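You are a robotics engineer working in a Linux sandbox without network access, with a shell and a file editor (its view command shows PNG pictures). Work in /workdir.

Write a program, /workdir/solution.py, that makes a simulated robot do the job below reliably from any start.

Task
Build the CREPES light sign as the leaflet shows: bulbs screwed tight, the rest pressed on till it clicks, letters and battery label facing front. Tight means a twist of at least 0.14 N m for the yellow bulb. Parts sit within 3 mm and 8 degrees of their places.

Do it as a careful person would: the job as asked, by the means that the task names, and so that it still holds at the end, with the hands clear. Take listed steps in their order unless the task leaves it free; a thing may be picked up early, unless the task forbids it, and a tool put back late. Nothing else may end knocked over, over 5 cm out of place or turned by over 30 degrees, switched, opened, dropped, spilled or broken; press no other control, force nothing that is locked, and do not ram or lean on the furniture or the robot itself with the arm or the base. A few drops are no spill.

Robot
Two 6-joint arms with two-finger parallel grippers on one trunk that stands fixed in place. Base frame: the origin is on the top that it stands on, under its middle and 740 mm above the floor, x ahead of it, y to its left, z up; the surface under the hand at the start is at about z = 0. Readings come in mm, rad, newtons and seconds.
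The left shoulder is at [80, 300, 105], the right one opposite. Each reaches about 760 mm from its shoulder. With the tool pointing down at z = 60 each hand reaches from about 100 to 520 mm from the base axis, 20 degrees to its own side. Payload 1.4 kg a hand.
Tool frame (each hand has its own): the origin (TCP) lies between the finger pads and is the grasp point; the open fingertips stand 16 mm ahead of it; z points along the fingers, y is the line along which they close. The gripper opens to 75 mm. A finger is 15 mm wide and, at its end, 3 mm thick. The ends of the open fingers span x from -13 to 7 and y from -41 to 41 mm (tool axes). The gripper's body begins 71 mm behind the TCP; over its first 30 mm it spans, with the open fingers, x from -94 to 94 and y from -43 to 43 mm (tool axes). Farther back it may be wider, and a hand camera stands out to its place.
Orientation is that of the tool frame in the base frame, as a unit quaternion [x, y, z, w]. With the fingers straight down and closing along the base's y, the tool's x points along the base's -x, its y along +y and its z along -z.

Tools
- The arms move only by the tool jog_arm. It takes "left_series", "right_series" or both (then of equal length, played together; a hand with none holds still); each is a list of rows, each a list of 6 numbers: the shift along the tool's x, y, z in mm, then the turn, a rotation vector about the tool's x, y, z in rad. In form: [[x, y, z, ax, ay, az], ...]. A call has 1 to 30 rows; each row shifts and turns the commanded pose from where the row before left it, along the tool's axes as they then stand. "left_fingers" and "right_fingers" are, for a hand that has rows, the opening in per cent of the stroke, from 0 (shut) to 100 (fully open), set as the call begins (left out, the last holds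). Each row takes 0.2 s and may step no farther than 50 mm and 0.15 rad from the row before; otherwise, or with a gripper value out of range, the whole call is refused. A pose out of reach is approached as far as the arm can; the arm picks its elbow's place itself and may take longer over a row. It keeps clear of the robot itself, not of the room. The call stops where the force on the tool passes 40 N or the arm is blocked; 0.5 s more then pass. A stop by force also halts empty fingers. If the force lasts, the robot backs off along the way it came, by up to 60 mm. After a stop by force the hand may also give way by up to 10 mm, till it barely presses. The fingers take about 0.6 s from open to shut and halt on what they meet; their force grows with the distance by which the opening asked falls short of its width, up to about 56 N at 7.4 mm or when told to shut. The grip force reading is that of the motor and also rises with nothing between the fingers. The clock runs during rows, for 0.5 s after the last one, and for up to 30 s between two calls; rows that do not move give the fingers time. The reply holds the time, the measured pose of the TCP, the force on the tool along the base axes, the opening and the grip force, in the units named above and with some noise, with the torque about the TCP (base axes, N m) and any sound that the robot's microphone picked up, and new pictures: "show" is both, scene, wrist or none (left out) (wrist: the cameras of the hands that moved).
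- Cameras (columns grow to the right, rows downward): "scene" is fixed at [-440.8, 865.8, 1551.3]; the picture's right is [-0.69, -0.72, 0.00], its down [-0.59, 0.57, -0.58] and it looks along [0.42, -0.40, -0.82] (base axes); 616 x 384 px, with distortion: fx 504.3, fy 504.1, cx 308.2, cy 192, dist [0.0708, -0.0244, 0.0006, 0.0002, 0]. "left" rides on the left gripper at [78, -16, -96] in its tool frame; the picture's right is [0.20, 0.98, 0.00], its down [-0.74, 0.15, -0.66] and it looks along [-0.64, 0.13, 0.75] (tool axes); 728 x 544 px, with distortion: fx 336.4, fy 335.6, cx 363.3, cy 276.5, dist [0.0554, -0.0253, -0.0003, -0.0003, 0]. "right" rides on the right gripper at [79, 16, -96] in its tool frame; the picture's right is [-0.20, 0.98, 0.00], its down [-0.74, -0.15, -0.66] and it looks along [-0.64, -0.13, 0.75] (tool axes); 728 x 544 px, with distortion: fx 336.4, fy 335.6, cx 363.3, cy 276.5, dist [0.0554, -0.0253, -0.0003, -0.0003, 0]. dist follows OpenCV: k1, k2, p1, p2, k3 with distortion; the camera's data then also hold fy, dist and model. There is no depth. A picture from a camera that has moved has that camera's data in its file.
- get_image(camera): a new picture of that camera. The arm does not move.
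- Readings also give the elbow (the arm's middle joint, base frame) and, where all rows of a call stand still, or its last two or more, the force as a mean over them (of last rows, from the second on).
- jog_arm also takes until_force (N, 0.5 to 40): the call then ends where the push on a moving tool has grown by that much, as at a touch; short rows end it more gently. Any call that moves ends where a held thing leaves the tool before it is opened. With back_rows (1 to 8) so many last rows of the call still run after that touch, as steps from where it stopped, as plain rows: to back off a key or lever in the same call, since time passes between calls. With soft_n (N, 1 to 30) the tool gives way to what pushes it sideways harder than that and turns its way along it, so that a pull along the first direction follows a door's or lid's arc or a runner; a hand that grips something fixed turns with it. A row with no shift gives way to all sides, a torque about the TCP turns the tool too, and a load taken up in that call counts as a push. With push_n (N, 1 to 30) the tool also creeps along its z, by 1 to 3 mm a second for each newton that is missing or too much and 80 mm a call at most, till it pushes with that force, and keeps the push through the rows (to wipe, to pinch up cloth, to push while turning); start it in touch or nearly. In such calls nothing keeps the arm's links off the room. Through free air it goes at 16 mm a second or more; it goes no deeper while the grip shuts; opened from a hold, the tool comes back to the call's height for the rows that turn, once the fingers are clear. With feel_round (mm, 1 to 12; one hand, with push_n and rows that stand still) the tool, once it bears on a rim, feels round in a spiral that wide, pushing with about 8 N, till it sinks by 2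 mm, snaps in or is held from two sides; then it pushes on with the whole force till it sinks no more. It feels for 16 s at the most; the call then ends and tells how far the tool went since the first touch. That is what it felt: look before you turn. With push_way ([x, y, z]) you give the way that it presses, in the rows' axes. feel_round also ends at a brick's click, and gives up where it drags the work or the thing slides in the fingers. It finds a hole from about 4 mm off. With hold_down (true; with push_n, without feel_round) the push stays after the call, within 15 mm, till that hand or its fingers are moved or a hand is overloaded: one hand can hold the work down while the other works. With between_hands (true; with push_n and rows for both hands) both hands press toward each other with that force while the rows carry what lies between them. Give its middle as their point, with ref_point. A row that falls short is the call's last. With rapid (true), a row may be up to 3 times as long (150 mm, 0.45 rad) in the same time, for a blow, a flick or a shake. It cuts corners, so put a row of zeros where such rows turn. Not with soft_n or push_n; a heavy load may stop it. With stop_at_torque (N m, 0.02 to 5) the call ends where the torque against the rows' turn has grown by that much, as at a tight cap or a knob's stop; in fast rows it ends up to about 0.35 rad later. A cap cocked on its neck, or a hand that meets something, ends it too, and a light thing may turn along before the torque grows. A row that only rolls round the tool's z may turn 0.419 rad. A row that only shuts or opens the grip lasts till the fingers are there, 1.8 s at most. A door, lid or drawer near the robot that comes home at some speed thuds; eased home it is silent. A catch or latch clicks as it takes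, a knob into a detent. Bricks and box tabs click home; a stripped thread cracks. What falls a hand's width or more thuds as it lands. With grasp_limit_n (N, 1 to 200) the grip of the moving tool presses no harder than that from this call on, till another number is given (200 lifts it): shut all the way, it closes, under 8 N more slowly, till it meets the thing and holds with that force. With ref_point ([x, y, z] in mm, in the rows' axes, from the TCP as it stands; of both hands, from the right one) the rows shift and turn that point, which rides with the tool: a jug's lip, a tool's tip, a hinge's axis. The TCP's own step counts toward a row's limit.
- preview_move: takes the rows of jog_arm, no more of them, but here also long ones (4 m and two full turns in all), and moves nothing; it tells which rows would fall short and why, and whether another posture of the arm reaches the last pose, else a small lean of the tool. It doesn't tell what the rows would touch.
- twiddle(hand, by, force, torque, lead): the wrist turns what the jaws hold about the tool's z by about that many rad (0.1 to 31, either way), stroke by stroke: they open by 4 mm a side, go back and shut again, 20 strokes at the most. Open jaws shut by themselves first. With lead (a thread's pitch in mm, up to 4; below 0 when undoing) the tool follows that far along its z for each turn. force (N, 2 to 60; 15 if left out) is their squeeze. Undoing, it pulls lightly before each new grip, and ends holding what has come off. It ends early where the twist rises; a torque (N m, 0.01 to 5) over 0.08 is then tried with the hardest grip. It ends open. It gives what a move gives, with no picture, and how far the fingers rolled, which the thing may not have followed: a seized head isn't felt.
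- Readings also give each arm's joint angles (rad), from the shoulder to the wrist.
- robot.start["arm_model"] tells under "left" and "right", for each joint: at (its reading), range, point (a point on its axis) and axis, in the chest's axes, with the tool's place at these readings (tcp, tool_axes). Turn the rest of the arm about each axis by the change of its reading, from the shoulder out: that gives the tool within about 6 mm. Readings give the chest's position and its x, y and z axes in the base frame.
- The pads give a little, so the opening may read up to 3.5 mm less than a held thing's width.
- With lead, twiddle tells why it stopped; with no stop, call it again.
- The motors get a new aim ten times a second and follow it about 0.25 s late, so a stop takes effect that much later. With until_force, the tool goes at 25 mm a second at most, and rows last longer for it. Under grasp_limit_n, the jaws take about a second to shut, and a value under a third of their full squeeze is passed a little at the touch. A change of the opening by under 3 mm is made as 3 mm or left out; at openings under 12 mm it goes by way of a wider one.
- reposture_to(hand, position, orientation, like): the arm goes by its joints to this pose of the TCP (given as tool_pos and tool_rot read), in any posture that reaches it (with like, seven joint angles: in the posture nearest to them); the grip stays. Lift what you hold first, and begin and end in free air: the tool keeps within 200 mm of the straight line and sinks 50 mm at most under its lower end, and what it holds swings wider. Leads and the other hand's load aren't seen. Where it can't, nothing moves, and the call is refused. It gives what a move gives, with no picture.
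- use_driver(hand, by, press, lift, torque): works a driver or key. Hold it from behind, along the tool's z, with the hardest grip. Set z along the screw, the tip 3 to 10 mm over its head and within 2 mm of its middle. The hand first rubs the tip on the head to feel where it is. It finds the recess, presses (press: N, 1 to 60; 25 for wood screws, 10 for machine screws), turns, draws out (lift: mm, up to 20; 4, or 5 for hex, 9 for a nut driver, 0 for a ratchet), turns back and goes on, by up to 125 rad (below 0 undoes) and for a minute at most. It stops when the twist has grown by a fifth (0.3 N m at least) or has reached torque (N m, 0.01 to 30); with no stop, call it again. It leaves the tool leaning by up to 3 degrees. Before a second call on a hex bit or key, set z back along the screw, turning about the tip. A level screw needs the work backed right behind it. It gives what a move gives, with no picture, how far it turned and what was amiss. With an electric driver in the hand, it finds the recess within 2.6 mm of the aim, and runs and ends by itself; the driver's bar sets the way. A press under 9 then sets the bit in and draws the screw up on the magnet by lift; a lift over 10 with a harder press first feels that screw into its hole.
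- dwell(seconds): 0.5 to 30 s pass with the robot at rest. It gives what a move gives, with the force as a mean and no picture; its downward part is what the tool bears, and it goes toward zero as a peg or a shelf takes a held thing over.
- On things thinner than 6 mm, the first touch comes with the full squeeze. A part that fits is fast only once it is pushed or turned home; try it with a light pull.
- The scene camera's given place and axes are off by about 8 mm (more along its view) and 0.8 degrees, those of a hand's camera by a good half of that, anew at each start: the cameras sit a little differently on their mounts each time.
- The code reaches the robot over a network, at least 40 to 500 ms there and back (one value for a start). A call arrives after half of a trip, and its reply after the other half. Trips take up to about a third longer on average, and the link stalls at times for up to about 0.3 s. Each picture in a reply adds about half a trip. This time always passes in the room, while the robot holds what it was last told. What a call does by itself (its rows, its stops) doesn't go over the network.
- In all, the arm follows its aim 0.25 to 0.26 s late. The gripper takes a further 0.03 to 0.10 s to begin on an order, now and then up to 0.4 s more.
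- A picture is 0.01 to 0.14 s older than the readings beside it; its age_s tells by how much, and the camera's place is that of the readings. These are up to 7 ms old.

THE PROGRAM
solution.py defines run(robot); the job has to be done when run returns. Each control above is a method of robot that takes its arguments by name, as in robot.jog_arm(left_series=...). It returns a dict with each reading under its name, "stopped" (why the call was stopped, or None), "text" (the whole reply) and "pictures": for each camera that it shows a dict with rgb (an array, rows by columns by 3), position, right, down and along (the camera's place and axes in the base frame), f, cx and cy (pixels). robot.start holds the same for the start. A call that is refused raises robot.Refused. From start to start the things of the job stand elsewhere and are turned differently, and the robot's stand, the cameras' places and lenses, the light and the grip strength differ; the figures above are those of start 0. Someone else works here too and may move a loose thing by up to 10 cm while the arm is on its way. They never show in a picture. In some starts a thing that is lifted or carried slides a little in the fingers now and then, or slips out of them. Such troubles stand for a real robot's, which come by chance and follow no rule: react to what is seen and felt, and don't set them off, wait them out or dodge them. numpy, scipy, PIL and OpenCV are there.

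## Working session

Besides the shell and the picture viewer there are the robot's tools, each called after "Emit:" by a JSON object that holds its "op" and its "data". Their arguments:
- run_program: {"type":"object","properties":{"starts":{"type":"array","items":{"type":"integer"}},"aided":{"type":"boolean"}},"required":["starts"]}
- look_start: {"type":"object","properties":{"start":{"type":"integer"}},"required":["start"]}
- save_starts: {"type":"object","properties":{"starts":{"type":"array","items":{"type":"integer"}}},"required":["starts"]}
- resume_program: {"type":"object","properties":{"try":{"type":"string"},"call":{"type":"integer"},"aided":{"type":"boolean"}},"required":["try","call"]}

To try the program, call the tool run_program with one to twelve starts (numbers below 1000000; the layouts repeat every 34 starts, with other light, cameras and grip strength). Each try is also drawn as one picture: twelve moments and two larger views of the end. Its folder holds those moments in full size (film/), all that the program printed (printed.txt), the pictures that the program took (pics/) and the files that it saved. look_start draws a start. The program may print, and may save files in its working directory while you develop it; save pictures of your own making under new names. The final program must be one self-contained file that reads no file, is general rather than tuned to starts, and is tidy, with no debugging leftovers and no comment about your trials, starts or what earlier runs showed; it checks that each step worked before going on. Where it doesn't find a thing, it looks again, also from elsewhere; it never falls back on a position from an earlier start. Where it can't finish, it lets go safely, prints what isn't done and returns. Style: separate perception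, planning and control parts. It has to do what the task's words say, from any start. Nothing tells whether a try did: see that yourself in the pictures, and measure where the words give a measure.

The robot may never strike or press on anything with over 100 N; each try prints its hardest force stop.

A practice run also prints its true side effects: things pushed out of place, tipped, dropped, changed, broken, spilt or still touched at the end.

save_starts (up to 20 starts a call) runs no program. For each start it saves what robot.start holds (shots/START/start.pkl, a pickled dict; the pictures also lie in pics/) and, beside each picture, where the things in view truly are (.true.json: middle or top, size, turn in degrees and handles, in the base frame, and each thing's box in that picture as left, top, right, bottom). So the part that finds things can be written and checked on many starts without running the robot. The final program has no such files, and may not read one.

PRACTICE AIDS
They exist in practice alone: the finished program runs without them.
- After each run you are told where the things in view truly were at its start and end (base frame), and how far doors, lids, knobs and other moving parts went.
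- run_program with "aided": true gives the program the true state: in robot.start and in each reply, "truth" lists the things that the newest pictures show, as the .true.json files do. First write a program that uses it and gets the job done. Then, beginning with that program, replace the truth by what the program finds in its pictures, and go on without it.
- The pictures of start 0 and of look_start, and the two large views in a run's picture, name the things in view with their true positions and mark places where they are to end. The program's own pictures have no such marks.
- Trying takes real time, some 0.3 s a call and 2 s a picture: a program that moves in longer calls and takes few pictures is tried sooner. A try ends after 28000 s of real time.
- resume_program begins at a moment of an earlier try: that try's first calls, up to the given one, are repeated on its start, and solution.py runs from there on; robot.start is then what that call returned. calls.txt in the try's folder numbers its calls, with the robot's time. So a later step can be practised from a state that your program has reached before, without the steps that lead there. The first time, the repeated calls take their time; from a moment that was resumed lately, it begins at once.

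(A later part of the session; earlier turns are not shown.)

```bash
cd /workdir; cat src/10*.py src/20*.py src/30*.py
```

```text
# ----------------------------------------------------------------------------------------------
# Geometry and arm kinematics (mm, rad; poses are 4 x 4 matrices and may be stacked)
# ----------------------------------------------------------------------------------------------

HANDS = ("left", "right")
SIDE = {"left": 1.0, "right": -1.0}
OTHER = {"left": "right", "right": "left"}
UP = np.array([0.0, 0.0, 1.0])

ARM_FOOT = np.array([60.0, 300.0, 105.0])
SHOULDER_OFFSET, UPPER_ARM, FOREARM, FOREARM_BEND, WRIST_LINK = 20.0, 264.0, 252.2, 0.2402, 74.0
WRIST_TO_TCP = np.array([44.0, 0.0, 166.2])
# The joints' ranges, narrowed to keep off the stretched elbow, the wrist's singularity and the trunk.
JOINT_LOW = np.array([-1.9, -0.9, 0.42, -1.536, 0.35, -2.059])
JOINT_HIGH = np.array([1.9, 2.059, 2.8, 1.536, 2.79, 2.059])


def turn(axis, angle):
    """Rotation matrices about a coordinate axis (0, 1 or 2)."""
    angle = np.asarray(angle, float)
    i, j = (axis + 1) % 3, (axis + 2) % 3
    out = np.zeros(angle.shape + (3, 3))
    out[..., axis, axis] = 1.0
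    out[..., i, i] = out[..., j, j] = np.cos(angle)
    out[..., j, i] = np.sin(angle)
    out[..., i, j] = -np.sin(angle)
    return out


def pose(rotation=np.eye(3), position=(0.0, 0.0, 0.0)):
    rotation, position = np.asarray(rotation, float), np.asarray(position, float)
    out = np.zeros(np.broadcast_shapes(rotation.shape[:-2], position.shape[:-1]) + (4, 4))
    out[..., :3, :3], out[..., :3, 3], out[..., 3, 3] = rotation, position, 1.0
    return out


def shift(x, y, z):
    return pose(position=(x, y, z))


def inverse(frame):
    rotation = np.swapaxes(frame[..., :3, :3], -1, -2)
    return pose(rotation, -np.einsum("...ij,...j->...i", rotation, frame[..., :3, 3]))


def carry(frame, points):
    """Points (..., n, 3) or one point, taken through one pose or a stack of poses."""
    points = np.asarray(points, float)
    if points.ndim == 1:
        return frame[..., :3, :3] @ points + frame[..., :3, 3]
    return points @ np.swapaxes(frame[..., :3, :3], -1, -2) + frame[..., None, :3, 3]


def on_table(x, y, yaw):
    x, y = np.broadcast_arrays(x, y)
    return pose(turn(2, yaw), np.stack([x, y, np.zeros(x.shape)], -1))


def heading(frame):
    return np.arctan2(frame[..., 1, 0], frame[..., 0, 0])


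def to_step(frame):
    """A pose as six numbers: shift, then rotation vector."""
    turns = Rotation.from_matrix(frame[..., :3, :3].reshape(-1, 3, 3)).as_rotvec()
    return np.concatenate([frame[..., :3, 3], turns.reshape(frame.shape[:-2] + (3,))], -1)


def from_step(step):
    return pose(Rotation.from_rotvec(step[3:]).as_matrix(), step[:3])


def blend(start, end, share):
    """The pose that share of the way along the straight line and the shortest turn."""
    return start @ from_step(share * to_step(inverse(start) @ end))


def apart(a, b):
    """Distance and angle between two poses."""
    step = to_step(inverse(a) @ b)
    return np.linalg.norm(step[:3]), np.linalg.norm(step[3:])


def unit(vectors):
    vectors = np.asarray(vectors, float)
    return vectors / np.maximum(np.linalg.norm(vectors, axis=-1, keepdims=True), 1e-9)


def wrap(angle):
    return (angle + np.pi) % (2 * np.pi) - np.pi


def swing(source, target):
    """The smallest rotation that takes one direction to another."""
    axis = np.cross(unit(source), unit(target))
    angle = np.arctan2(np.linalg.norm(axis), unit(source) @ unit(target))
    return Rotation.from_rotvec(unit(axis) * angle).as_matrix()


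def arm_chain(hand, joints):
    """The tool pose, and a point on each joint's axis and that axis, for stacked joint angles."""
    side = SIDE[hand]
    q = np.moveaxis(np.asarray(joints, float), -1, 0)
    yaw = turn(2, -side * q[0])
    foot = np.broadcast_to(ARM_FOOT * [1, side, 1], yaw.shape[:-1])
    shoulder = foot + SHOULDER_OFFSET * yaw[..., 0]
    elbow = shoulder + UPPER_ARM * (yaw @ turn(1, q[1]))[..., 2]
    knuckle = elbow + FOREARM * (yaw @ turn(1, q[1] + q[2] - FOREARM_BEND))[..., 2]
    pitched = yaw @ turn(1, q[1] + q[2] + q[3])
    wrist = knuckle + WRIST_LINK * pitched[..., 2]
    tool = pitched @ turn(0, -side * (q[4] - np.pi / 2)) @ turn(2, -side * q[5])
    points = np.stack([foot, shoulder, elbow, knuckle, wrist, wrist], -2)
    axes = np.stack([-side * yaw[..., 2], yaw[..., 1], yaw[..., 1], yaw[..., 1],
                     -side * pitched[..., 0], -side * tool[..., 2]], -2)
    return pose(tool, wrist + tool @ WRIST_TO_TCP), points, axes


def arm_pose(hand, joints):
    return arm_chain(hand, joints)[0]


def arm_joints(hand, tool):
    """Elbow-up joint angles for stacked tool poses; beyond reach the elbow bends the wrong way."""
    side = SIDE[hand]
    rotation = tool[..., :3, :3]
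    wrist = tool[..., :3, 3] - rotation @ WRIST_TO_TCP - ARM_FOOT * [1, side, 1]
    yaw = np.arctan2(wrist[..., 1], wrist[..., 0])
    local = turn(2, -yaw) @ rotation
    sway = -np.arcsin(np.clip(local[..., 1, 2], -1, 1))
    pitch = np.arctan2(local[..., 0, 2], local[..., 2, 2])
    roll = np.arctan2(local[..., 1, 0], local[..., 1, 1])
    out = np.hypot(wrist[..., 0], wrist[..., 1]) - SHOULDER_OFFSET - WRIST_LINK * np.sin(pitch)
    high = wrist[..., 2] - WRIST_LINK * np.cos(pitch)
    cosine = (out ** 2 + high ** 2 - UPPER_ARM ** 2 - FOREARM ** 2) / (2 * UPPER_ARM * FOREARM)
    bend = np.arccos(np.clip(cosine, -1, 1)) - np.clip(cosine - 1, 0, 1)
    lift = np.arctan2(out, high) - np.arctan2(FOREARM * np.sin(bend), UPPER_ARM + FOREARM * np.cos(bend))
    elbow = bend + FOREARM_BEND
    return np.stack([-side * yaw, lift, elbow, wrap(pitch - lift - elbow), np.pi / 2 - side * sway, -side * roll], -1)


def foot_distance(points):
    """How far points lie, along the table, from the nearer arm's foot."""
    return np.linalg.norm(points[..., None, :2] - ARM_FOOT[:2] * [[1, 1], [1, -1]], axis=-1).min(-1)


def joint_room(joints):
    """How far (rad) stacked joint angles stay from their limits."""
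    return np.minimum(joints - JOINT_LOW, JOINT_HIGH - joints).min(-1)
# ----------------------------------------------------------------------------------------------
# Solid models
# ----------------------------------------------------------------------------------------------

NOTHING, BLUE, BLACK, RED, YELLOW, GREEN, PALE, BRASS, STEEL, TABLE = range(10)


class Outline:
    """A plane figure (outer loops counter-clockwise, holes clockwise) that tells what it covers."""

    SCALE = 4.0

    def __init__(self, loops):
        self.loops = [np.asarray(loop, float) for loop in loops]
        corners = np.concatenate(self.loops)
        self.low, self.high = corners.min(0), corners.max(0)
        size = np.ceil((self.high - self.low) * self.SCALE).astype(int) + 1
        self.mask = np.zeros(size[::-1], np.uint8)
        cv2.fillPoly(self.mask, [np.int32(np.round((loop - self.low) * self.SCALE)) for loop in self.loops], 1)

    def covers(self, a, b):
        col = np.round((a - self.low[0]) * self.SCALE).astype(int)
        row = np.round((b - self.low[1]) * self.SCALE).astype(int)
        rows, cols = self.mask.shape
        within = (col >= 0) & (col < cols) & (row >= 0) & (row < rows)
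        return within & (self.mask[row.clip(0, rows - 1), col.clip(0, cols - 1)] > 0)


def spaced(a, b, spacing):
    """Evenly spaced points on the segment from a to b, its ends left out."""
    count = max(1, int(round(np.linalg.norm(np.subtract(b, a)) / spacing)))
    return np.asarray(a) + np.outer((np.arange(count) + 0.5) / count, np.subtract(b, a))


def edge_rows(points, first, second, radius):
    """Rows of an edge table: the middle of the rounding, the two faces' normals and the radius."""
    points = np.atleast_2d(points)
    first, second = (np.broadcast_to(n, points.shape) for n in (first, second))
    agree = np.sum(first * second, 1, keepdims=True)
    middle = points - radius * (first + second) / (1 + agree)
    return np.hstack([middle, first, second, np.full_like(agree, radius)])


class Prism:
    """An outline drawn out along the z of its frame."""

    def __init__(self, loops, bottom, top, material, bevel=0.0, frame=np.eye(4)):
        self.outline, self.bottom, self.top = Outline(loops), bottom, top
        self.material, self.bevel, self.frame = material, bevel, frame
        self.low, self.high = np.append(self.outline.low, bottom), np.append(self.outline.high, top)

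    def holds(self, p):
        return self.outline.covers(p[:, 0], p[:, 1]) & (p[:, 2] >= self.bottom) & (p[:, 2] <= self.top)

    def edges(self, spacing):
        rows = []
        for loop in self.outline.loops:
            ends = np.roll(loop, -1, 0)
            normals = np.c_[unit(ends - loop)[:, ::-1] * [1, -1], np.zeros(len(loop))]
            for a, b, normal, before in zip(loop, ends, normals, np.roll(normals, 1, 0)):
                for z, cap in ((self.bottom, -UP), (self.top, UP)):
                    rows.append(edge_rows(spaced([*a, z], [*b, z], spacing), normal, cap, self.bevel))
                if np.cross(before, normal)[2] > 0:
                    upright = spaced([*a, self.bottom], [*a, self.top], spacing)
                    rows.append(edge_rows(upright, before, normal, self.bevel))
        return np.vstack(rows)


class Lathe:
    """A counter-clockwise (radius, height) profile turned about the z of its frame."""

    def __init__(self, profile, material, frame=np.eye(4)):
        self.outline, self.material, self.frame = Outline([profile]), material, frame
        reach = self.outline.high[0]
        self.low = np.array([-reach, -reach, self.outline.low[1]])
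        self.high = np.array([reach, reach, self.outline.high[1]])

    def holds(self, p):
        return self.outline.covers(np.hypot(p[:, 0], p[:, 1]), p[:, 2])

    def edges(self, spacing):
        profile = self.outline.loops[0]
        ends = np.roll(profile, -1, 0)
        normals = unit(ends - profile)[:, ::-1] * [1, -1]
        count = int(np.clip(2 * np.pi * self.high[0] / spacing, 12, 48))
        angles = 2 * np.pi * np.arange(count) / count

        def around(flat, offset=0.0):
            return turn(2, angles + offset) @ [flat[0], 0.0, flat[1]]

        rows, half = [], np.pi / count
        for a, b, normal, before in zip(profile, ends, normals, np.roll(normals, 1, 0)):
            if a[0] > 0 and before[0] * normal[1] - before[1] * normal[0] > 0:
                rows.append(edge_rows(around(a), around(before), around(normal), 0.0))
            if normal[0] > 0.1:
                for point in spaced(a, b, spacing):
                    rows.append(edge_rows(around(point), around(normal, -half), around(normal, half), 0.0))
        return np.vstack(rows)


class Hull:
    """The convex hull of some points."""

    def __init__(self, points, material):
        self.hull, self.material, self.frame = ConvexHull(points), material, np.eye(4)
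        self.low, self.high = self.hull.min_bound, self.hull.max_bound

    def holds(self, p):
        return np.all(p @ self.hull.equations[:, :3].T + self.hull.equations[:, 3] <= 0, 1)

    def edges(self, spacing):
        rows, normals = [], self.hull.equations[:, :3]
        for face, (corners, neighbours) in enumerate(zip(self.hull.simplices, self.hull.neighbors)):
            for k, other in enumerate(neighbours):
                if other > face and normals[face] @ normals[other] < 0.999:
                    a, b = self.hull.points[np.sort(np.delete(corners, k))]
                    rows.append(edge_rows(spaced(a, b, spacing), normals[face], normals[other], 0.0))
        return np.vstack(rows)


def rectangle(x0, x1, y0, y1):
    return [(x0, y0), (x1, y0), (x1, y1), (x0, y1)]


def box(x0, x1, y0, y1, z0, z1, material, bevel=0.0):
    return Prism([rectangle(x0, x1, y0, y1)], z0, z1, material, bevel)


def rod(x, y, radius, bottom, top, material, bore=0.0):
    return Lathe(rectangle(bore, radius, bottom, top), material, shift(x, y, 0))


def pin(x, y, radius, bottom, top, material):
    profile = [(0, bottom), (radius, bottom), (radius, top - 1), (radius - 1, top), (0, top)]
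    return Lathe(profile, material, shift(x, y, 0))


class Model:
    """A rigid thing: its edges for fitting to pictures and its voxels (1 mm) for sight lines."""

    def __init__(self, solids, spacing=3.0):
        self.solids = solids
        bounds = [carry(s.frame, list(product(*zip(s.low, s.high)))) for s in solids]
        self.low, self.high = np.vstack(bounds).min(0), np.vstack(bounds).max(0)
        self.middle = (self.low + self.high) / 2
        self.corners = np.array(list(product(*zip(self.low, self.high))))
        self.origin = np.floor(self.low) - 1
        self.voxels = np.zeros(np.ceil(self.high - self.origin).astype(int) + 1, np.uint8)
        tables = []
        for index, (solid, bound) in enumerate(zip(solids, bounds)):
            first = np.floor(bound.min(0) - self.origin).astype(int)
            last = np.ceil(bound.max(0) - self.origin).astype(int)
            for layer in range(first[2], last[2]):
                cells = np.mgrid[first[0]:last[0], first[1]:last[1], layer:layer + 1].reshape(3, -1).T
                filled = solid.holds(carry(inverse(solid.frame), cells + self.origin + 0.5))
                self.voxels[tuple(cells[filled].T)] = solid.material
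            rows, rotation = solid.edges(spacing), solid.frame[:3, :3]
            tables.append(np.c_[carry(solid.frame, rows[:, :3]), rows[:, 3:6] @ rotation.T,
                                rows[:, 6:9] @ rotation.T, rows[:, 9], np.full(len(rows), index)])
        table = np.vstack(tables)
        self.points, self.first, self.second = table[:, :3], table[:, 3:6], table[:, 6:9]
        self.radius, self.owner = table[:, 9:10], table[:, 10].astype(int)
        self.material = np.array([solid.material for solid in solids])[self.owner]
        self.sharp = np.sum(self.first * self.second, 1) < 0.75

    def material_at(self, points):
        cells = np.floor(points - self.origin).astype(np.int32)
        cells = np.clip(cells, 0, np.array(self.voxels.shape, np.int32) - 1)
        return self.voxels[cells[..., 0], cells[..., 1], cells[..., 2]]

    def first_hit(self, starts, directions):
        """The material that each ray meets first."""
        with np.errstate(divide="ignore", invalid="ignore"):
            a, b = (self.low - starts) / directions, (self.high - starts) / directions
        enter = np.maximum(np.nanmax(np.minimum(a, b), 1), 0.0)
        length = np.nanmin(np.maximum(a, b), 1) - enter
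        hit = np.zeros(len(starts), np.uint8)
        for begin in np.arange(0.0, 480.0, 30.0):
            open_ = np.flatnonzero((hit == NOTHING) & (length > begin))
            if not len(open_):
                break
            along = enter[open_, None] + begin + np.arange(0.5, 30.0, 1.5)
            met = self.material_at(starts[open_, None] + along[..., None] * directions[open_, None])
            hit[open_] = met[np.arange(len(open_)), (met > 0).argmax(1)]
        return hit

    def skin(self, spacing):
        """Points on the surface, about that far apart."""
        filled = self.voxels > 0
        cells = np.argwhere(filled & ~ndimage.binary_erosion(filled))
        _, keep = np.unique(cells // spacing, axis=0, return_index=True)
        return cells[keep] + self.origin + 0.5
# ----------------------------------------------------------------------------------------------
# The kit: shapes of its parts (origin under the middle, x to the reader's right, y to the back)
# ----------------------------------------------------------------------------------------------

WORD = "CREPES"
FRONT_ROW, BACK_ROW, LOW_STEP, HIGH_STEP = -40.0, 45.0, 30.5, 62.0
SOCKETS, SHAFT, HOLDER = (-108.0, -36.0, 36.0, 108.0), -175.3, 179.0
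LETTER_PLACES = 62.0 * (np.arange(6) - 2.5)
SOCKET_RIM, SHAFT_TOP, HOLDER_RIM, PEG_TOP = 49.4, 46.0, 52.6, 73.0
GLOBE_CENTRE, GLOBE_RADIUS = 46.5, 20.1
BLOCK_FLOOR, BLOCK_TOP = 4.0, 22.0
THREAD_START, THREAD_LENGTH, THREAD_PITCH = 41.5, 11.5, 3.6
KIT_COUNTS = {"bulb": len(SOCKETS), "knob": 1, "battery": 1, **{letter: WORD.count(letter) for letter in WORD}}


@dataclass(eq=False)
class Seat:
    """A part's place on the base, and how far over it the part first meets the base."""
    name: str
    kind: str
    frame: np.ndarray
    lead: float


def seats():
    """The seats in the leaflet's order; that of a bulb is where its thread begins."""
    return [*(Seat(f"bulb {number}", "bulb", shift(x, FRONT_ROW, THREAD_START), SOCKET_RIM - THREAD_START)
              for number, x in enumerate(SOCKETS, 1)),
            Seat("knob", "knob", shift(SHAFT, FRONT_ROW, 33.5), SHAFT_TOP - 33.5),
            Seat("battery", "battery", shift(HOLDER, FRONT_ROW, LOW_STEP), HOLDER_RIM - LOW_STEP),
            *(Seat(f"letter {number} ({letter})", letter, shift(x, BACK_ROW, HIGH_STEP), PEG_TOP - HIGH_STEP)
              for number, (letter, x) in enumerate(zip(WORD, LETTER_PLACES), 1))]


def arc(x, y, rx, ry, first, last, count):
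    angles = np.radians(np.linspace(first, last, count))
    return np.c_[x + rx * np.cos(angles), y + ry * np.sin(angles)]


def pen_stroke(path, width):
    """The outline of a stroke along a path, with square ends."""
    ahead = unit(np.gradient(path, axis=0, edge_order=2)) * width / 2
    path, aside = np.vstack([path[0] - ahead[0], path, path[-1] + ahead[-1]]), ahead[np.r_[0, :len(path), -1], ::-1] * [1, -1]
    return np.vstack([path + aside, (path - aside)[::-1]])


def glyph(letter):
    """The loops of a letter's red face, as (x, z) seen from the front."""
    stem = [(-23, 87), (-23, 17), (-11, 17), (-11, 44)]
    eye = np.vstack([[(-11, 75)], arc(1.6, 65.5, 9.5, 9.5, 90, -90, 9), [(-11, 56)]])
    return {
        "C": [pen_stroke(np.vstack([arc(0.9, 63, 18, 18, 42.5, 180, 10), arc(0.9, 40, 18, 18, 180, 317.5, 10)]), 12)],
        "E": [[(-22.4, 17), (22.4, 17), (22.4, 28.7), (-10.8, 28.7), (-10.8, 46.2), (16.2, 46.2), (16.2, 57.8),
               (-10.8, 57.8), (-10.8, 75.4), (22.4, 75.4), (22.4, 87), (-22.4, 87)]],
        "P": [np.vstack([stem, arc(1.6, 65.5, 21.5, 21.5, -90, 90, 13)]), eye],
        "R": [np.vstack([stem, [(-3.8, 44), (9, 17), (22.3, 17)], arc(1.6, 65.5, 21.5, 21.5, -70, 90, 12)]), eye],
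        "S": [pen_stroke(np.vstack([arc(0, 66.3, 16.7, 14.7, 32.5, 245.5, 15),
                                    arc(0, 36.9, 16.7, 14.7, 65.5, -147.5, 15)]), 12)],
    }[letter]


def letter_model(letter):
    face = Prism(glyph(letter), -10, 10, RED, frame=pose(turn(0, np.pi / 2)))
    return Model([box(-25, 25, -15, 15, 0, 17, BLACK, 0.6), face], 2.5)


def bulb_model():
    globe = arc(0, GLOBE_CENTRE, GLOBE_RADIUS, GLOBE_RADIUS, -39, 89.9, 13)
    globe[-1, 0] = 0.0
    return Model([Lathe([(0, 0), (6.7, 0), (12.95, 5.8), (12.95, 21.2), (0, 21.2)], STEEL),
                  Lathe(np.vstack([[(0, 21.2), (12.5, 21.2), (13.9, 29)], globe]), YELLOW)], 2.0)


def knob_model():
    return Model([Lathe([(0, 0), (14, 0), (14, 19.5), (12.5, 21), (0, 21)], PALE)], 1.8)


def battery_model():
    return Model([box(-20, 20, -14, 14, 0, 75, PALE, 2.0)], 2.5)


def base_model():
    ring = [(13.5, LOW_STEP), (18.5, LOW_STEP), (18.5, SOCKET_RIM), (15.1, SOCKET_RIM), (13.5, SOCKET_RIM - 1.5)]
    holder = [rectangle(-24.3, 24.3, -18.4, 18.4), rectangle(-20.4, 20.4, -14.3, 14.3)[::-1]]
    solids = [box(-210, 210, -74.9, 74.9, 0, LOW_STEP, BLUE, 1.5),
              box(-210, 210, 15, 74.9, LOW_STEP - 4, HIGH_STEP, BLUE, 1.5),
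              Prism(holder, LOW_STEP, HOLDER_RIM, BLACK, 0.3, shift(HOLDER, FRONT_ROW, 0)),
              rod(SHAFT, FRONT_ROW, 6.8, LOW_STEP, 33.5, STEEL), pin(SHAFT, FRONT_ROW, 2.9, 33.5, SHAFT_TOP, STEEL)]
    solids += [Lathe(ring, BLACK, shift(x, FRONT_ROW, 0)) for x in SOCKETS]
    solids += [rod(x, FRONT_ROW, 4, LOW_STEP - 1, 31, BRASS) for x in SOCKETS]
    solids += [pin(x + dx, BACK_ROW, 2.65, HIGH_STEP, PEG_TOP, BRASS) for x in LETTER_PLACES for dx in (-13, 13)]
    return Model(solids, 4.0)


# Sections of a finger in the tool frame: z, front x, back x, inner face, outer face at front and at back.
FINGER = [(16.2, 6.7, -5.5, 0.0, 2.8, 2.8), (-12.2, 8.3, -26.6, 0.0, 6.6, 2.5), (-54.6, 9.4, -65.8, 3.0, 23.2, 8.0)]
FINGER_ROOT = (-66.0, 10.0, -100.0, 0.0, 23.0, 12.0)
STROKE = 75.0


def finger_rings(sections, side):
    return np.array([[(front, side * inner, z), (front, side * thick, z), (back, side * thin, z),
                      (back, side * inner, z)] for z, front, back, inner, thick, thin in sections])


def fingers_model(sides, gap):
    rings = [finger_rings(FINGER, side) + [0, side * gap / 2, 0] for side in sides]
    model = Model([Hull(ring[k:k + 2].reshape(-1, 3), BLACK) for ring in rings for k in (0, 1)], 2.0)
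    model.sharp[:] = False
    return model
```

```bash
cd /workdir; cat src/00*.py src/70*.py src/78*.py src/80*.py
```

```text
"""Builds the CREPES light sign: bulbs, dimmer knob, battery pack and letters, in the leaflet's order."""

from dataclasses import dataclass, field
from itertools import product

import cv2
import numpy as np
from numpy.linalg import norm
from scipy import ndimage
from scipy.spatial import ConvexHull
from scipy.spatial.transform import Rotation


# ----------------------------------------------------------------------------------------------
# Control: the arms
# ----------------------------------------------------------------------------------------------

MOST_ROWS = 30
SWIFT, FAST, STEADY, SLOW = (90.0, 0.28), (46.0, 0.14), (22.0, 0.07), (8.0, 0.03)


class Setback(Exception):
    """A step did not go as planned; the caller looks again and plans anew."""


def paced(poses, pace, gentle_ends=False):
    """Row ends along a stack of poses (the first left out), at most a pace (mm, rad) apart."""
    steps = to_step(inverse(poses[:-1]) @ poses[1:])
    lengths = np.maximum(np.linalg.norm(steps[:, :3], axis=1) / pace[0], np.linalg.norm(steps[:, 3:], axis=1) / pace[1])
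    marks = np.concatenate([[0.0], np.cumsum(lengths + 1e-9)])
    sizes = np.ones(int(np.ceil(marks[-1])))
    if gentle_ends:
        sizes = np.concatenate([[0.4], sizes, [0.4]])
    ends = []
    for mark in np.cumsum(sizes) / sizes.sum() * marks[-1]:
        k = min(np.searchsorted(marks, mark), len(poses) - 1) - 1
        ends.append(blend(poses[k], poses[k + 1], (mark - marks[k]) / (marks[k + 1] - marks[k])))
    return ends


class Arm:
    """One arm: its readings, its true pose, and moves given as true poses."""

    def __init__(self, rig, hand):
        self.rig, self.hand, self.calibration = rig, hand, rig.calibration
        self.shape = HandShape(hand)
        self.aim = self.reading
        self.mount, self.mount_support = None, 0.0

    def value(self, name):
        return self.rig.reply[f"{self.hand}_{name}"]

    @property
    def reading(self):
        return pose(Rotation.from_quat(self.value("tool_rot")).as_matrix(), self.value("tool_pos"))

    @property
    def joints(self):
        return arm_joints(self.hand, self.reading)

    @property
    def tool(self):
        return self.calibration.true_tool(self.hand, self.joints)

    @property
    def gap(self):
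        return self.value("finger_gap")

    def as_read(self, tool):
        return arm_pose(self.hand, self.calibration.read_joints(self.hand, tool))

    def line(self, start, end, pace):
        """Row ends for a straight move between true poses."""
        return paced(np.array([self.as_read(start), self.as_read(end)]), pace)

    def way(self, joints, pace=FAST):
        """Row ends for a route given in joint angles."""
        return paced(arm_pose(self.hand, joints), pace, gentle_ends=True)

    def rows(self, ends, longest):
        """The rows that lead from the present aim through these poses."""
        rows = []
        for start, end in zip([self.aim] + ends, ends):
            stops = [start] + paced(np.array([start, end]), longest)
            rows += [to_step(inverse(a) @ b).round(5).tolist() for a, b in zip(stops, stops[1:])]
        return rows

    def jog(self, ends, gap=None, look=False, **options):
        """Runs through row ends (as read); returns why it was stopped, or None."""
        rows = self.rows(ends, (147.0, 0.44) if options.get("rapid") else (49.0, 0.148))
        if gap is not None:
            options[f"{self.hand}_fingers"] = float(np.clip(100 * gap / STROKE, 0, 100))
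        for chunk in np.array_split(np.arange(len(rows)), -(-len(rows) // MOST_ROWS)):
            if look and chunk[-1] == len(rows) - 1:
                options["show"] = "wrist"
            reply = self.rig.call("jog_arm", **{f"{self.hand}_series": [rows[k] for k in chunk]}, **options)
            if reply["stopped"]:
                break
        guided = {"push_n", "soft_n"} & set(options)
        self.aim = self.reading if reply["stopped"] or guided else ends[-1]
        return reply["stopped"]

    def grip(self, gap, **options):
        return self.jog([self.aim], gap, **options)

    def correct(self, tool, pace=SLOW, look=False):
        """Moves the aim by as much as the tool is off a true pose."""
        ends = paced(np.array([self.aim, self.aim @ inverse(self.reading) @ self.as_read(tool)]), pace)
        return self.jog(ends + ends[-1:] * look, look=look)


class Rig:
    """The robot: its two arms, its last reply and what is known of its errors."""

    def __init__(self, robot):
        self.robot, self.reply, self.heard = robot, robot.start, ""
        self.calibration = Calibration()
        self.arms = {hand: Arm(self, hand) for hand in HANDS}

    def call(self, name, **arguments):
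        try:
            self.reply = getattr(self.robot, name)(**arguments)
        except self.robot.Refused as refusal:
            raise Setback(f"a move was refused: {refusal}") from None
        self.heard += str(self.reply.get("heard") or "")
        return self.reply

    @property
    def clicked(self):
        return "snap" in self.heard or "click" in self.heard

    def links(self, seeing):
        """Sets of points whose hulls hold the robot's post and arms, but for one arm's wrist and hand."""
        cube = np.array(list(product((-1.0, 1.0), repeat=3)))
        chains = [(np.array([[0.0, 0.0, 20.0], [0.0, 0.0, 600.0]]), 32.0)]
        for hand, arm in self.arms.items():
            tool, points, _ = arm_chain(hand, self.calibration.true_joints(hand, arm.joints))
            chain = np.vstack([points[0] * [1, 1, 0.3], points[1:5], carry(tool, [-40.0, 0.0, -30.0])])
            chains.append((chain[:4] if arm is seeing else chain, 42.0))
        for chain, radius in chains:
            for start, end in zip(chain, chain[1:]):
                yield (np.linspace(start, end, 8)[:, None] + radius * cube).reshape(-1, 3)

    def shot(self, hand):
        """A hand's picture: that of the last reply if it has one, else a new one."""
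        if hand not in (self.reply.get("pictures") or {}):
            self.arms[hand].jog([self.arms[hand].aim], look=True)
        return self.reply["pictures"][hand]
# ----------------------------------------------------------------------------------------------
# Perception: what is known of the table
# ----------------------------------------------------------------------------------------------

LEVELS, TALLEST, WALL = (0, 45, 70, 100, 135, 175, 220), 275, 900
ZONE_MARGIN = 120.0


class Room:
    """The parts, the sign's base, and a bound on the height of all else; places not seen count as taken."""

    def __init__(self, calibration, base):
        self.calibration, self.base, self.base_skin = calibration, base, base.skin(2)
        self.things, self.lost = [], []
        self.landmarks = [np.array([x, side * y]) for side in (-1, 1) for x, y in ((-60, 360), (260, 420), (420, 300))]
        self.fixtures, self.accounted = np.zeros((2,) + MAP_SHAPE, np.int16)
        for x, y, radius, top in ((0, 0, 45, WALL), (ARM_FOOT[0], ARM_FOOT[1], 62, 150), (ARM_FOOT[0], -ARM_FOOT[1], 62, 150)):
            stamp_column(self.fixtures, x, y, radius, top)
            stamp_column(self.fixtures, x, y, 1.4 * radius, 20)
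            stamp_column(self.accounted, x, y, 2.2 * radius, TALLEST)
        self.forget_space()

    def forget_space(self):
        self.ceiling = np.full(np.divide(MAP_SHAPE, 2).astype(int), TALLEST, np.int16)

    def carve(self, picture, floor):
        """Lowers the bound wherever a picture looks through empty space, for each pixel down to its floor."""
        for level in LEVELS:
            cells = np.argwhere(self.ceiling > level)
            points = np.c_[MAP_CORNER + 2 * MAP_CELL * (cells + 0.5), np.full(len(cells), level)]
            pixels = picture.pixels_of(points)
            through = picture.shows(pixels) & (unit(picture.camera[:3, 3] - points)[:, 2] > 0.38)
            through[through] = floor[tuple(pixels[through, ::-1].round().astype(int).T)] <= level
            self.ceiling[tuple(cells[through].T)] = level

    def unexplained(self):
        """The bound on heights, but for what the base, the parts and the robot account for."""
        accounted, ceiling = self.accounted.copy(), self.ceiling.repeat(2, 0).repeat(2, 1)
        if self.calibration.sightings:
            outline = np.int32(map_cells(carry(self.calibration.base, self.base.corners * [1.1, 1.3, 0]))[::-1]).T.copy()
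            cv2.fillConvexPoly(accounted, cv2.convexHull(outline), 100)
        return ceiling * (ceiling > np.maximum(accounted, self.accounted))

    def lacks(self, kind):
        return KIT_COUNTS[kind.name] - sum(thing.kind is kind for thing in self.things)

    def loose(self, kind):
        return [thing for thing in self.things if thing.kind is kind and not thing.seated]

    def enter(self, thing):
        self.things.append(thing)
        self.landmarks.append(thing.middle[:2])
        stamp_column(self.accounted, *thing.middle[:2], 25 + 0.5 * np.ptp(carry(thing.pose, thing.kind.shell)[:, :2], 0).max(), 100)
        self.lost = [other for other in self.lost if self.lacks(other.kind)]
        if thing.kind.name == "bulb" and thing.upright:
            stamp_column(self.fixtures, *thing.middle[:2], 54, BLOCK_TOP + 1)

    def lose(self, thing):
        """Strikes a part off; bulbs that stand in one block go astray together."""
        in_block = [other for other in self.loose(thing.kind) if thing.kind.name == "bulb" and other.socket is None
                    and abs(other.pose[2, 3] - BLOCK_FLOOR) < 8]
        for other in in_block if thing in in_block else [thing]:
            self.things.remove(other)
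            self.lost.append(other)

    def rename(self, thing, kind):
        """A letter has turned out to be another one; the least credible of that kind takes over its name."""
        namesakes = self.loose(kind)
        if not self.lacks(kind):
            if not namesakes:
                return
            min(namesakes, key=lambda other: other.credit).kind = thing.kind
        thing.kind, thing.credit = kind, 2.0

    def zone(self, margin):
        """The part of the room round the robot and the kit; walls may stand beyond it."""
        places = list(self.landmarks)
        if self.calibration.sightings:
            places += list(carry(self.calibration.base, self.base.corners)[:, :2])
        hull = cv2.convexHull(np.int32(map_cells(np.array(places))[::-1]).T.copy())
        zone = cv2.fillConvexPoly(np.zeros(MAP_SHAPE, np.uint8), hull, 1)
        return cv2.polylines(zone, [hull], True, 1, int(2 * margin / MAP_CELL)) > 0

    def heights(self, without=None):
        others = self.unexplained()
        others = cv2.dilate(cv2.morphologyEx(others * (others > LEVELS[1]), cv2.MORPH_OPEN, disc(3)), disc(7))
        heights = np.where(self.zone(ZONE_MARGIN), np.maximum(others, self.fixtures), np.int16(WALL))
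        if self.calibration.sightings:
            stamp_points(heights, carry(self.calibration.base, self.base_skin))
        for thing in self.things:
            if thing is not without:
                stamp_points(heights, carry(thing.pose, thing.kind.skin))
        for thing in self.lost:
            stamp_column(heights, *thing.middle[:2], 140, 90 if thing.upright else 40)
        return heights

    def free_spots(self, without, count=26):
        """Places on the bare table, with their distance from anything else, the roomiest first."""
        bare = cv2.morphologyEx(np.uint8(self.unexplained() == 0), cv2.MORPH_CLOSE, disc(4))
        free = (self.heights(without) == 0) & (bare > 0)
        places = np.mgrid[120:640:20, -580:581:20].reshape(2, -1).T.astype(float)
        width = ndimage.distance_transform_edt(free)[map_cells(places)] * MAP_CELL
        radius = foot_distance(places)
        merit = np.where((width > 48) & (radius > 170) & (radius < 570), np.minimum(width, 130), -1.0)
        merit *= self.zone(30.0)[map_cells(places)]
        spots = []
        while len(spots) < count and merit.max() > 0:
            best = merit.argmax()
            spots.append((places[best], width[best]))
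            merit[np.linalg.norm(places - places[best], axis=1) < 70] = -1.0
        return spots
# ----------------------------------------------------------------------------------------------
# Control: taking, carrying and putting down
# ----------------------------------------------------------------------------------------------

PARKED = np.array([-0.5, -0.35, 1.2, 1.45, np.pi / 2, 0.0])


class NoWay(Setback):
    """No free way was found, and nothing has moved."""


@dataclass
class Hold:
    """A part in a hand: its pose in the tool frame as it was gripped, and as it was last seen."""
    arm: Arm
    thing: Thing
    grip: Grip
    gripped: np.ndarray
    in_tool: np.ndarray

    @property
    def pose(self):
        return self.arm.tool @ self.in_tool

    def tool_for(self, frame):
        return frame @ inverse(self.in_tool)


class Mover:
    """Moves the arms and the parts about without touching anything else."""

    def __init__(self, rig, eyes, room):
        self.rig, self.eyes, self.room = rig, eyes, room
        self.hold = None

    def reach(self, arm, without=None):
        heights = self.room.heights(without)
        parked, points, _ = arm_chain(OTHER[arm.hand], PARKED)
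        for x, y, _ in np.linspace(points[0], parked[:3, 3], 4):
            stamp_column(heights, x, y, 80, WALL)
        return Reach(arm.shape, self.rig.calibration, Terrain(heights))

    def reaches(self, without):
        return {hand: self.reach(arm, without) for hand, arm in self.rig.arms.items()}

    def move(self, arm, ends, gap=None, look=False, **options):
        """Runs through row ends that should meet nothing, and makes sure that a held part is still there."""
        stopped = arm.jog(ends + ends[-1:] * look, gap, look, **options)
        self.check_hold()
        if stopped:
            raise Setback(f"the {arm.hand} arm was stopped: {stopped}")

    def check_hold(self):
        hold = self.hold
        if hold and hold.arm.gap < 0.45 * hold.grip.width:
            hold.thing.pose, hold.thing.dropped, self.hold = hold.pose, True, None
            self.room.lose(hold.thing)
            raise Setback(f"the {hold.thing.kind.name} slipped out of the fingers")

    def travel(self, arm, joints, gap=None, first=(), look=True):
        """Goes through the row ends of first, then by a free way to the joint angles."""
        hold = self.hold if self.hold and self.hold.arm is arm else None
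        start = arm_joints(arm.hand, first[-1]) if len(first) else arm.joints
        load = carry(hold.in_tool, hold.thing.kind.shell) if hold else None
        path = self.reach(arm, hold and hold.thing).route(start, joints, max(arm.gap, gap or 0.0), load)
        if path is None:
            raise NoWay(f"no free way for the {arm.hand} arm")
        self.move(arm, [*first, *arm.way(path)], gap, look)

    def rise(self, arm, height):
        """Raises the hand straight up, if it is lower than that."""
        reach, steps = self.reach(arm), np.arange(0.0, height - arm.tool[2, 3], 10.0)
        if len(steps) > 1:
            arm.jog(arm.way(np.array([reach.raised(arm.joints, step) for step in steps])))

    def park(self, arm):
        if np.abs(arm.joints - PARKED)[:5].max() > 0.1:
            self.travel(arm, np.append(PARKED[:5], np.clip(arm.joints[5], -1.0, 1.0)), look=False)

    def working_arm(self, hand):
        self.park(self.rig.arms[OTHER[hand]])
        return self.rig.arms[hand]

    def bring(self, arm, tool, within, tries=2):
        """Corrects the aim till the tool is that near a pose; returns how far off it stays."""
        for _ in range(tries):
            distance, angle = apart(arm.tool, tool)
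            if distance < within and angle < within / 80 or distance > 9.0:
                break
            arm.correct(tool)
        return apart(arm.tool, tool)[0]

    def back_off(self, arm, gap=None, look=False):
        """Opens the fingers, if asked, and draws the hand back along itself."""
        if gap is not None:
            arm.grip(gap)
        here = arm.tool
        ends = arm.line(here, self.reach(arm).eased(here @ shift(0, 0, -BACK_OFF)), STEADY)
        arm.jog(ends + ends[-1:] * look, look=look)

    def come_near(self, hand, thing, source, tool, gap):
        """Goes to just behind a tool pose at a part and measures the part; returns the arm and both poses anew."""
        arm = self.working_arm(hand)
        reach = self.reach(arm, thing)
        self.travel(arm, reach.joints(reach.eased(tool @ shift(0, 0, -BACK_OFF))), gap)
        found = self.sight(arm, thing, source)
        corrected = found @ inverse(source) @ tool
        distance, angle = apart(tool, corrected)
        if distance > 16 or angle > 0.25 or reach.room(corrected) < -0.01 or reach.hand_clearance(corrected, gap) < 0.0:
            raise Setback(f"the {thing.kind.name} does not lie as was thought")
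        return arm, found, corrected

    def sight(self, arm, thing, source):
        """Measures a resting part from nearby and makes sure what it is."""
        picture, kind = self.eyes.picture(arm), thing.kind
        others = [(other.kind.model, other.pose) for other in self.room.things if other is not thing]
        fit, found = self.eyes.find_nearby(picture, kind, source, others)
        if kind.colour == RED and fit.count > 20:
            self.room.rename(thing, self.eyes.likeliest_letter(picture, kind, found))
            if thing.kind is not kind:
                raise Setback(f"the {kind.name} has turned out to be the {thing.kind.name}")
        if fit.support < 0.45 or fit.count < 20:
            self.room.lose(thing)
            raise Setback(f"the {kind.name} is not where it was")
        if abs(source[2, 3] - nearest_rest(kind, source)[0][2, 3]) < 8:
            found[2, 3] = nearest_rest(kind, source)[0][2, 3]
            self.eyes.learn(picture, fit, found)
        thing.pose = nearest_rest(kind, picture.camera @ fit.seen_from)[1]
        return thing.pose

    def take(self, thing, transfer):
        """Goes to a part, measures it from nearby and grips it."""
        grip, gap = transfer.grip, opening_for(transfer.grip.width)
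        thing.shunned.append((transfer.hand, grip))
        arm, source, tool = self.come_near(transfer.hand, thing, transfer.source, transfer.source @ grip.tool, gap)
        over = self.reach(arm).eased(tool @ shift(0, 0, -0.75 * BACK_OFF))
        stopped = arm.jog(arm.line(arm.tool, over, SLOW) + arm.line(over, tool, (12.0, 0.04)))
        if not stopped and self.bring(arm, tool, 1.8) < 5.0:
            arm.grip(0.0, grasp_limit_n=thing.kind.squeeze)
            if abs(arm.gap - grip.width + 1.0) < 5.0:
                astray = to_step(inverse(arm.tool) @ tool) * ([1, 0, 1, 1, 1, 1] if thing.kind.name == "bulb" else
                                                               [1, 0, 1, 0, 1, 0])
                in_tool = from_step(astray) @ inverse(grip.tool)
                self.hold, thing.socket = Hold(arm, thing, grip, in_tool, in_tool), None
                return
        self.back_off(arm, gap)
        raise Setback(f"the {thing.kind.name} was not gripped")

    def regard(self, picture):
        """Measures anew how the held part sits in the fingers, and whether it has slid."""
        hold = self.hold
        hold.in_tool, slid = self.eyes.find_held(picture, hold.thing.kind, hold.gripped)
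        if slid:
            hold.gripped = hold.in_tool

    def carry_over(self, target, lift, over):
        """Lifts the held part and brings it to that high over a pose."""
        arm = self.hold.arm
        here, reach = arm.tool, self.reach(arm, self.hold.thing)
        first = arm.line(here, shift(0, 0, lift) @ here, SLOW)
        first += arm.line(shift(0, 0, lift) @ here, reach.eased(shift(0, 0, lift + 15) @ here), STEADY)
        self.travel(arm, reach.joints(reach.eased(self.hold.tool_for(shift(0, 0, over) @ target))), first=first)

    def put_down(self, target):
        """Sets the held part, which hangs just over a place on the table, down there."""
        hold, arm = self.hold, self.hold.arm
        self.regard(self.eyes.picture(arm))
        tool, reach = hold.tool_for(shift(0, 0, -1.5) @ target), self.reach(arm, hold.thing)
        if reach.room(tool) < -0.03 or reach.hand_clearance(tool, opening_for(hold.grip.width)) < -6.0:
            raise NoWay(f"the {hold.thing.kind.name} has slid too far to be put down there")
        over = reach.eased(shift(0, 0, 10) @ tool)
        arm.jog(arm.line(arm.tool, over, SLOW) + arm.line(over, tool, (5.0, 0.03)))
        self.check_hold()
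        self.let_go(shift(*(hold.pose - target)[:2, 3], 0) @ target, opening_for(hold.grip.width))

    def let_go(self, frame, gap, look=False):
        hold, self.hold = self.hold, None
        hold.thing.pose, hold.thing.shunned = frame, []
        self.back_off(hold.arm, gap, look)

    def drag(self, thing, drag):
        """Presses the shut fingertips on a part and draws it along the table."""
        arm, source, tool = self.come_near(drag.hand, thing, thing.pose, drag.tool, 0.0)
        over, pressed = shift(0, 0, 12) @ tool, shift(0, 0, -8) @ tool
        end = shift(*drag.pull) @ pressed
        arm.jog(arm.line(arm.tool, over, SLOW) + arm.line(over, pressed, (6.0, 0.03)) + [arm.as_read(pressed)] * 2
                + arm.line(pressed, end, (10.0, 0.05)) + [arm.as_read(end)] * 2)
        arm.jog(arm.line(arm.tool, self.reach(arm).eased(shift(0, 0, 40) @ arm.tool), STEADY))
        thing.pose = shift(*0.8 * drag.pull) @ source
        self.room.lose(thing)
```

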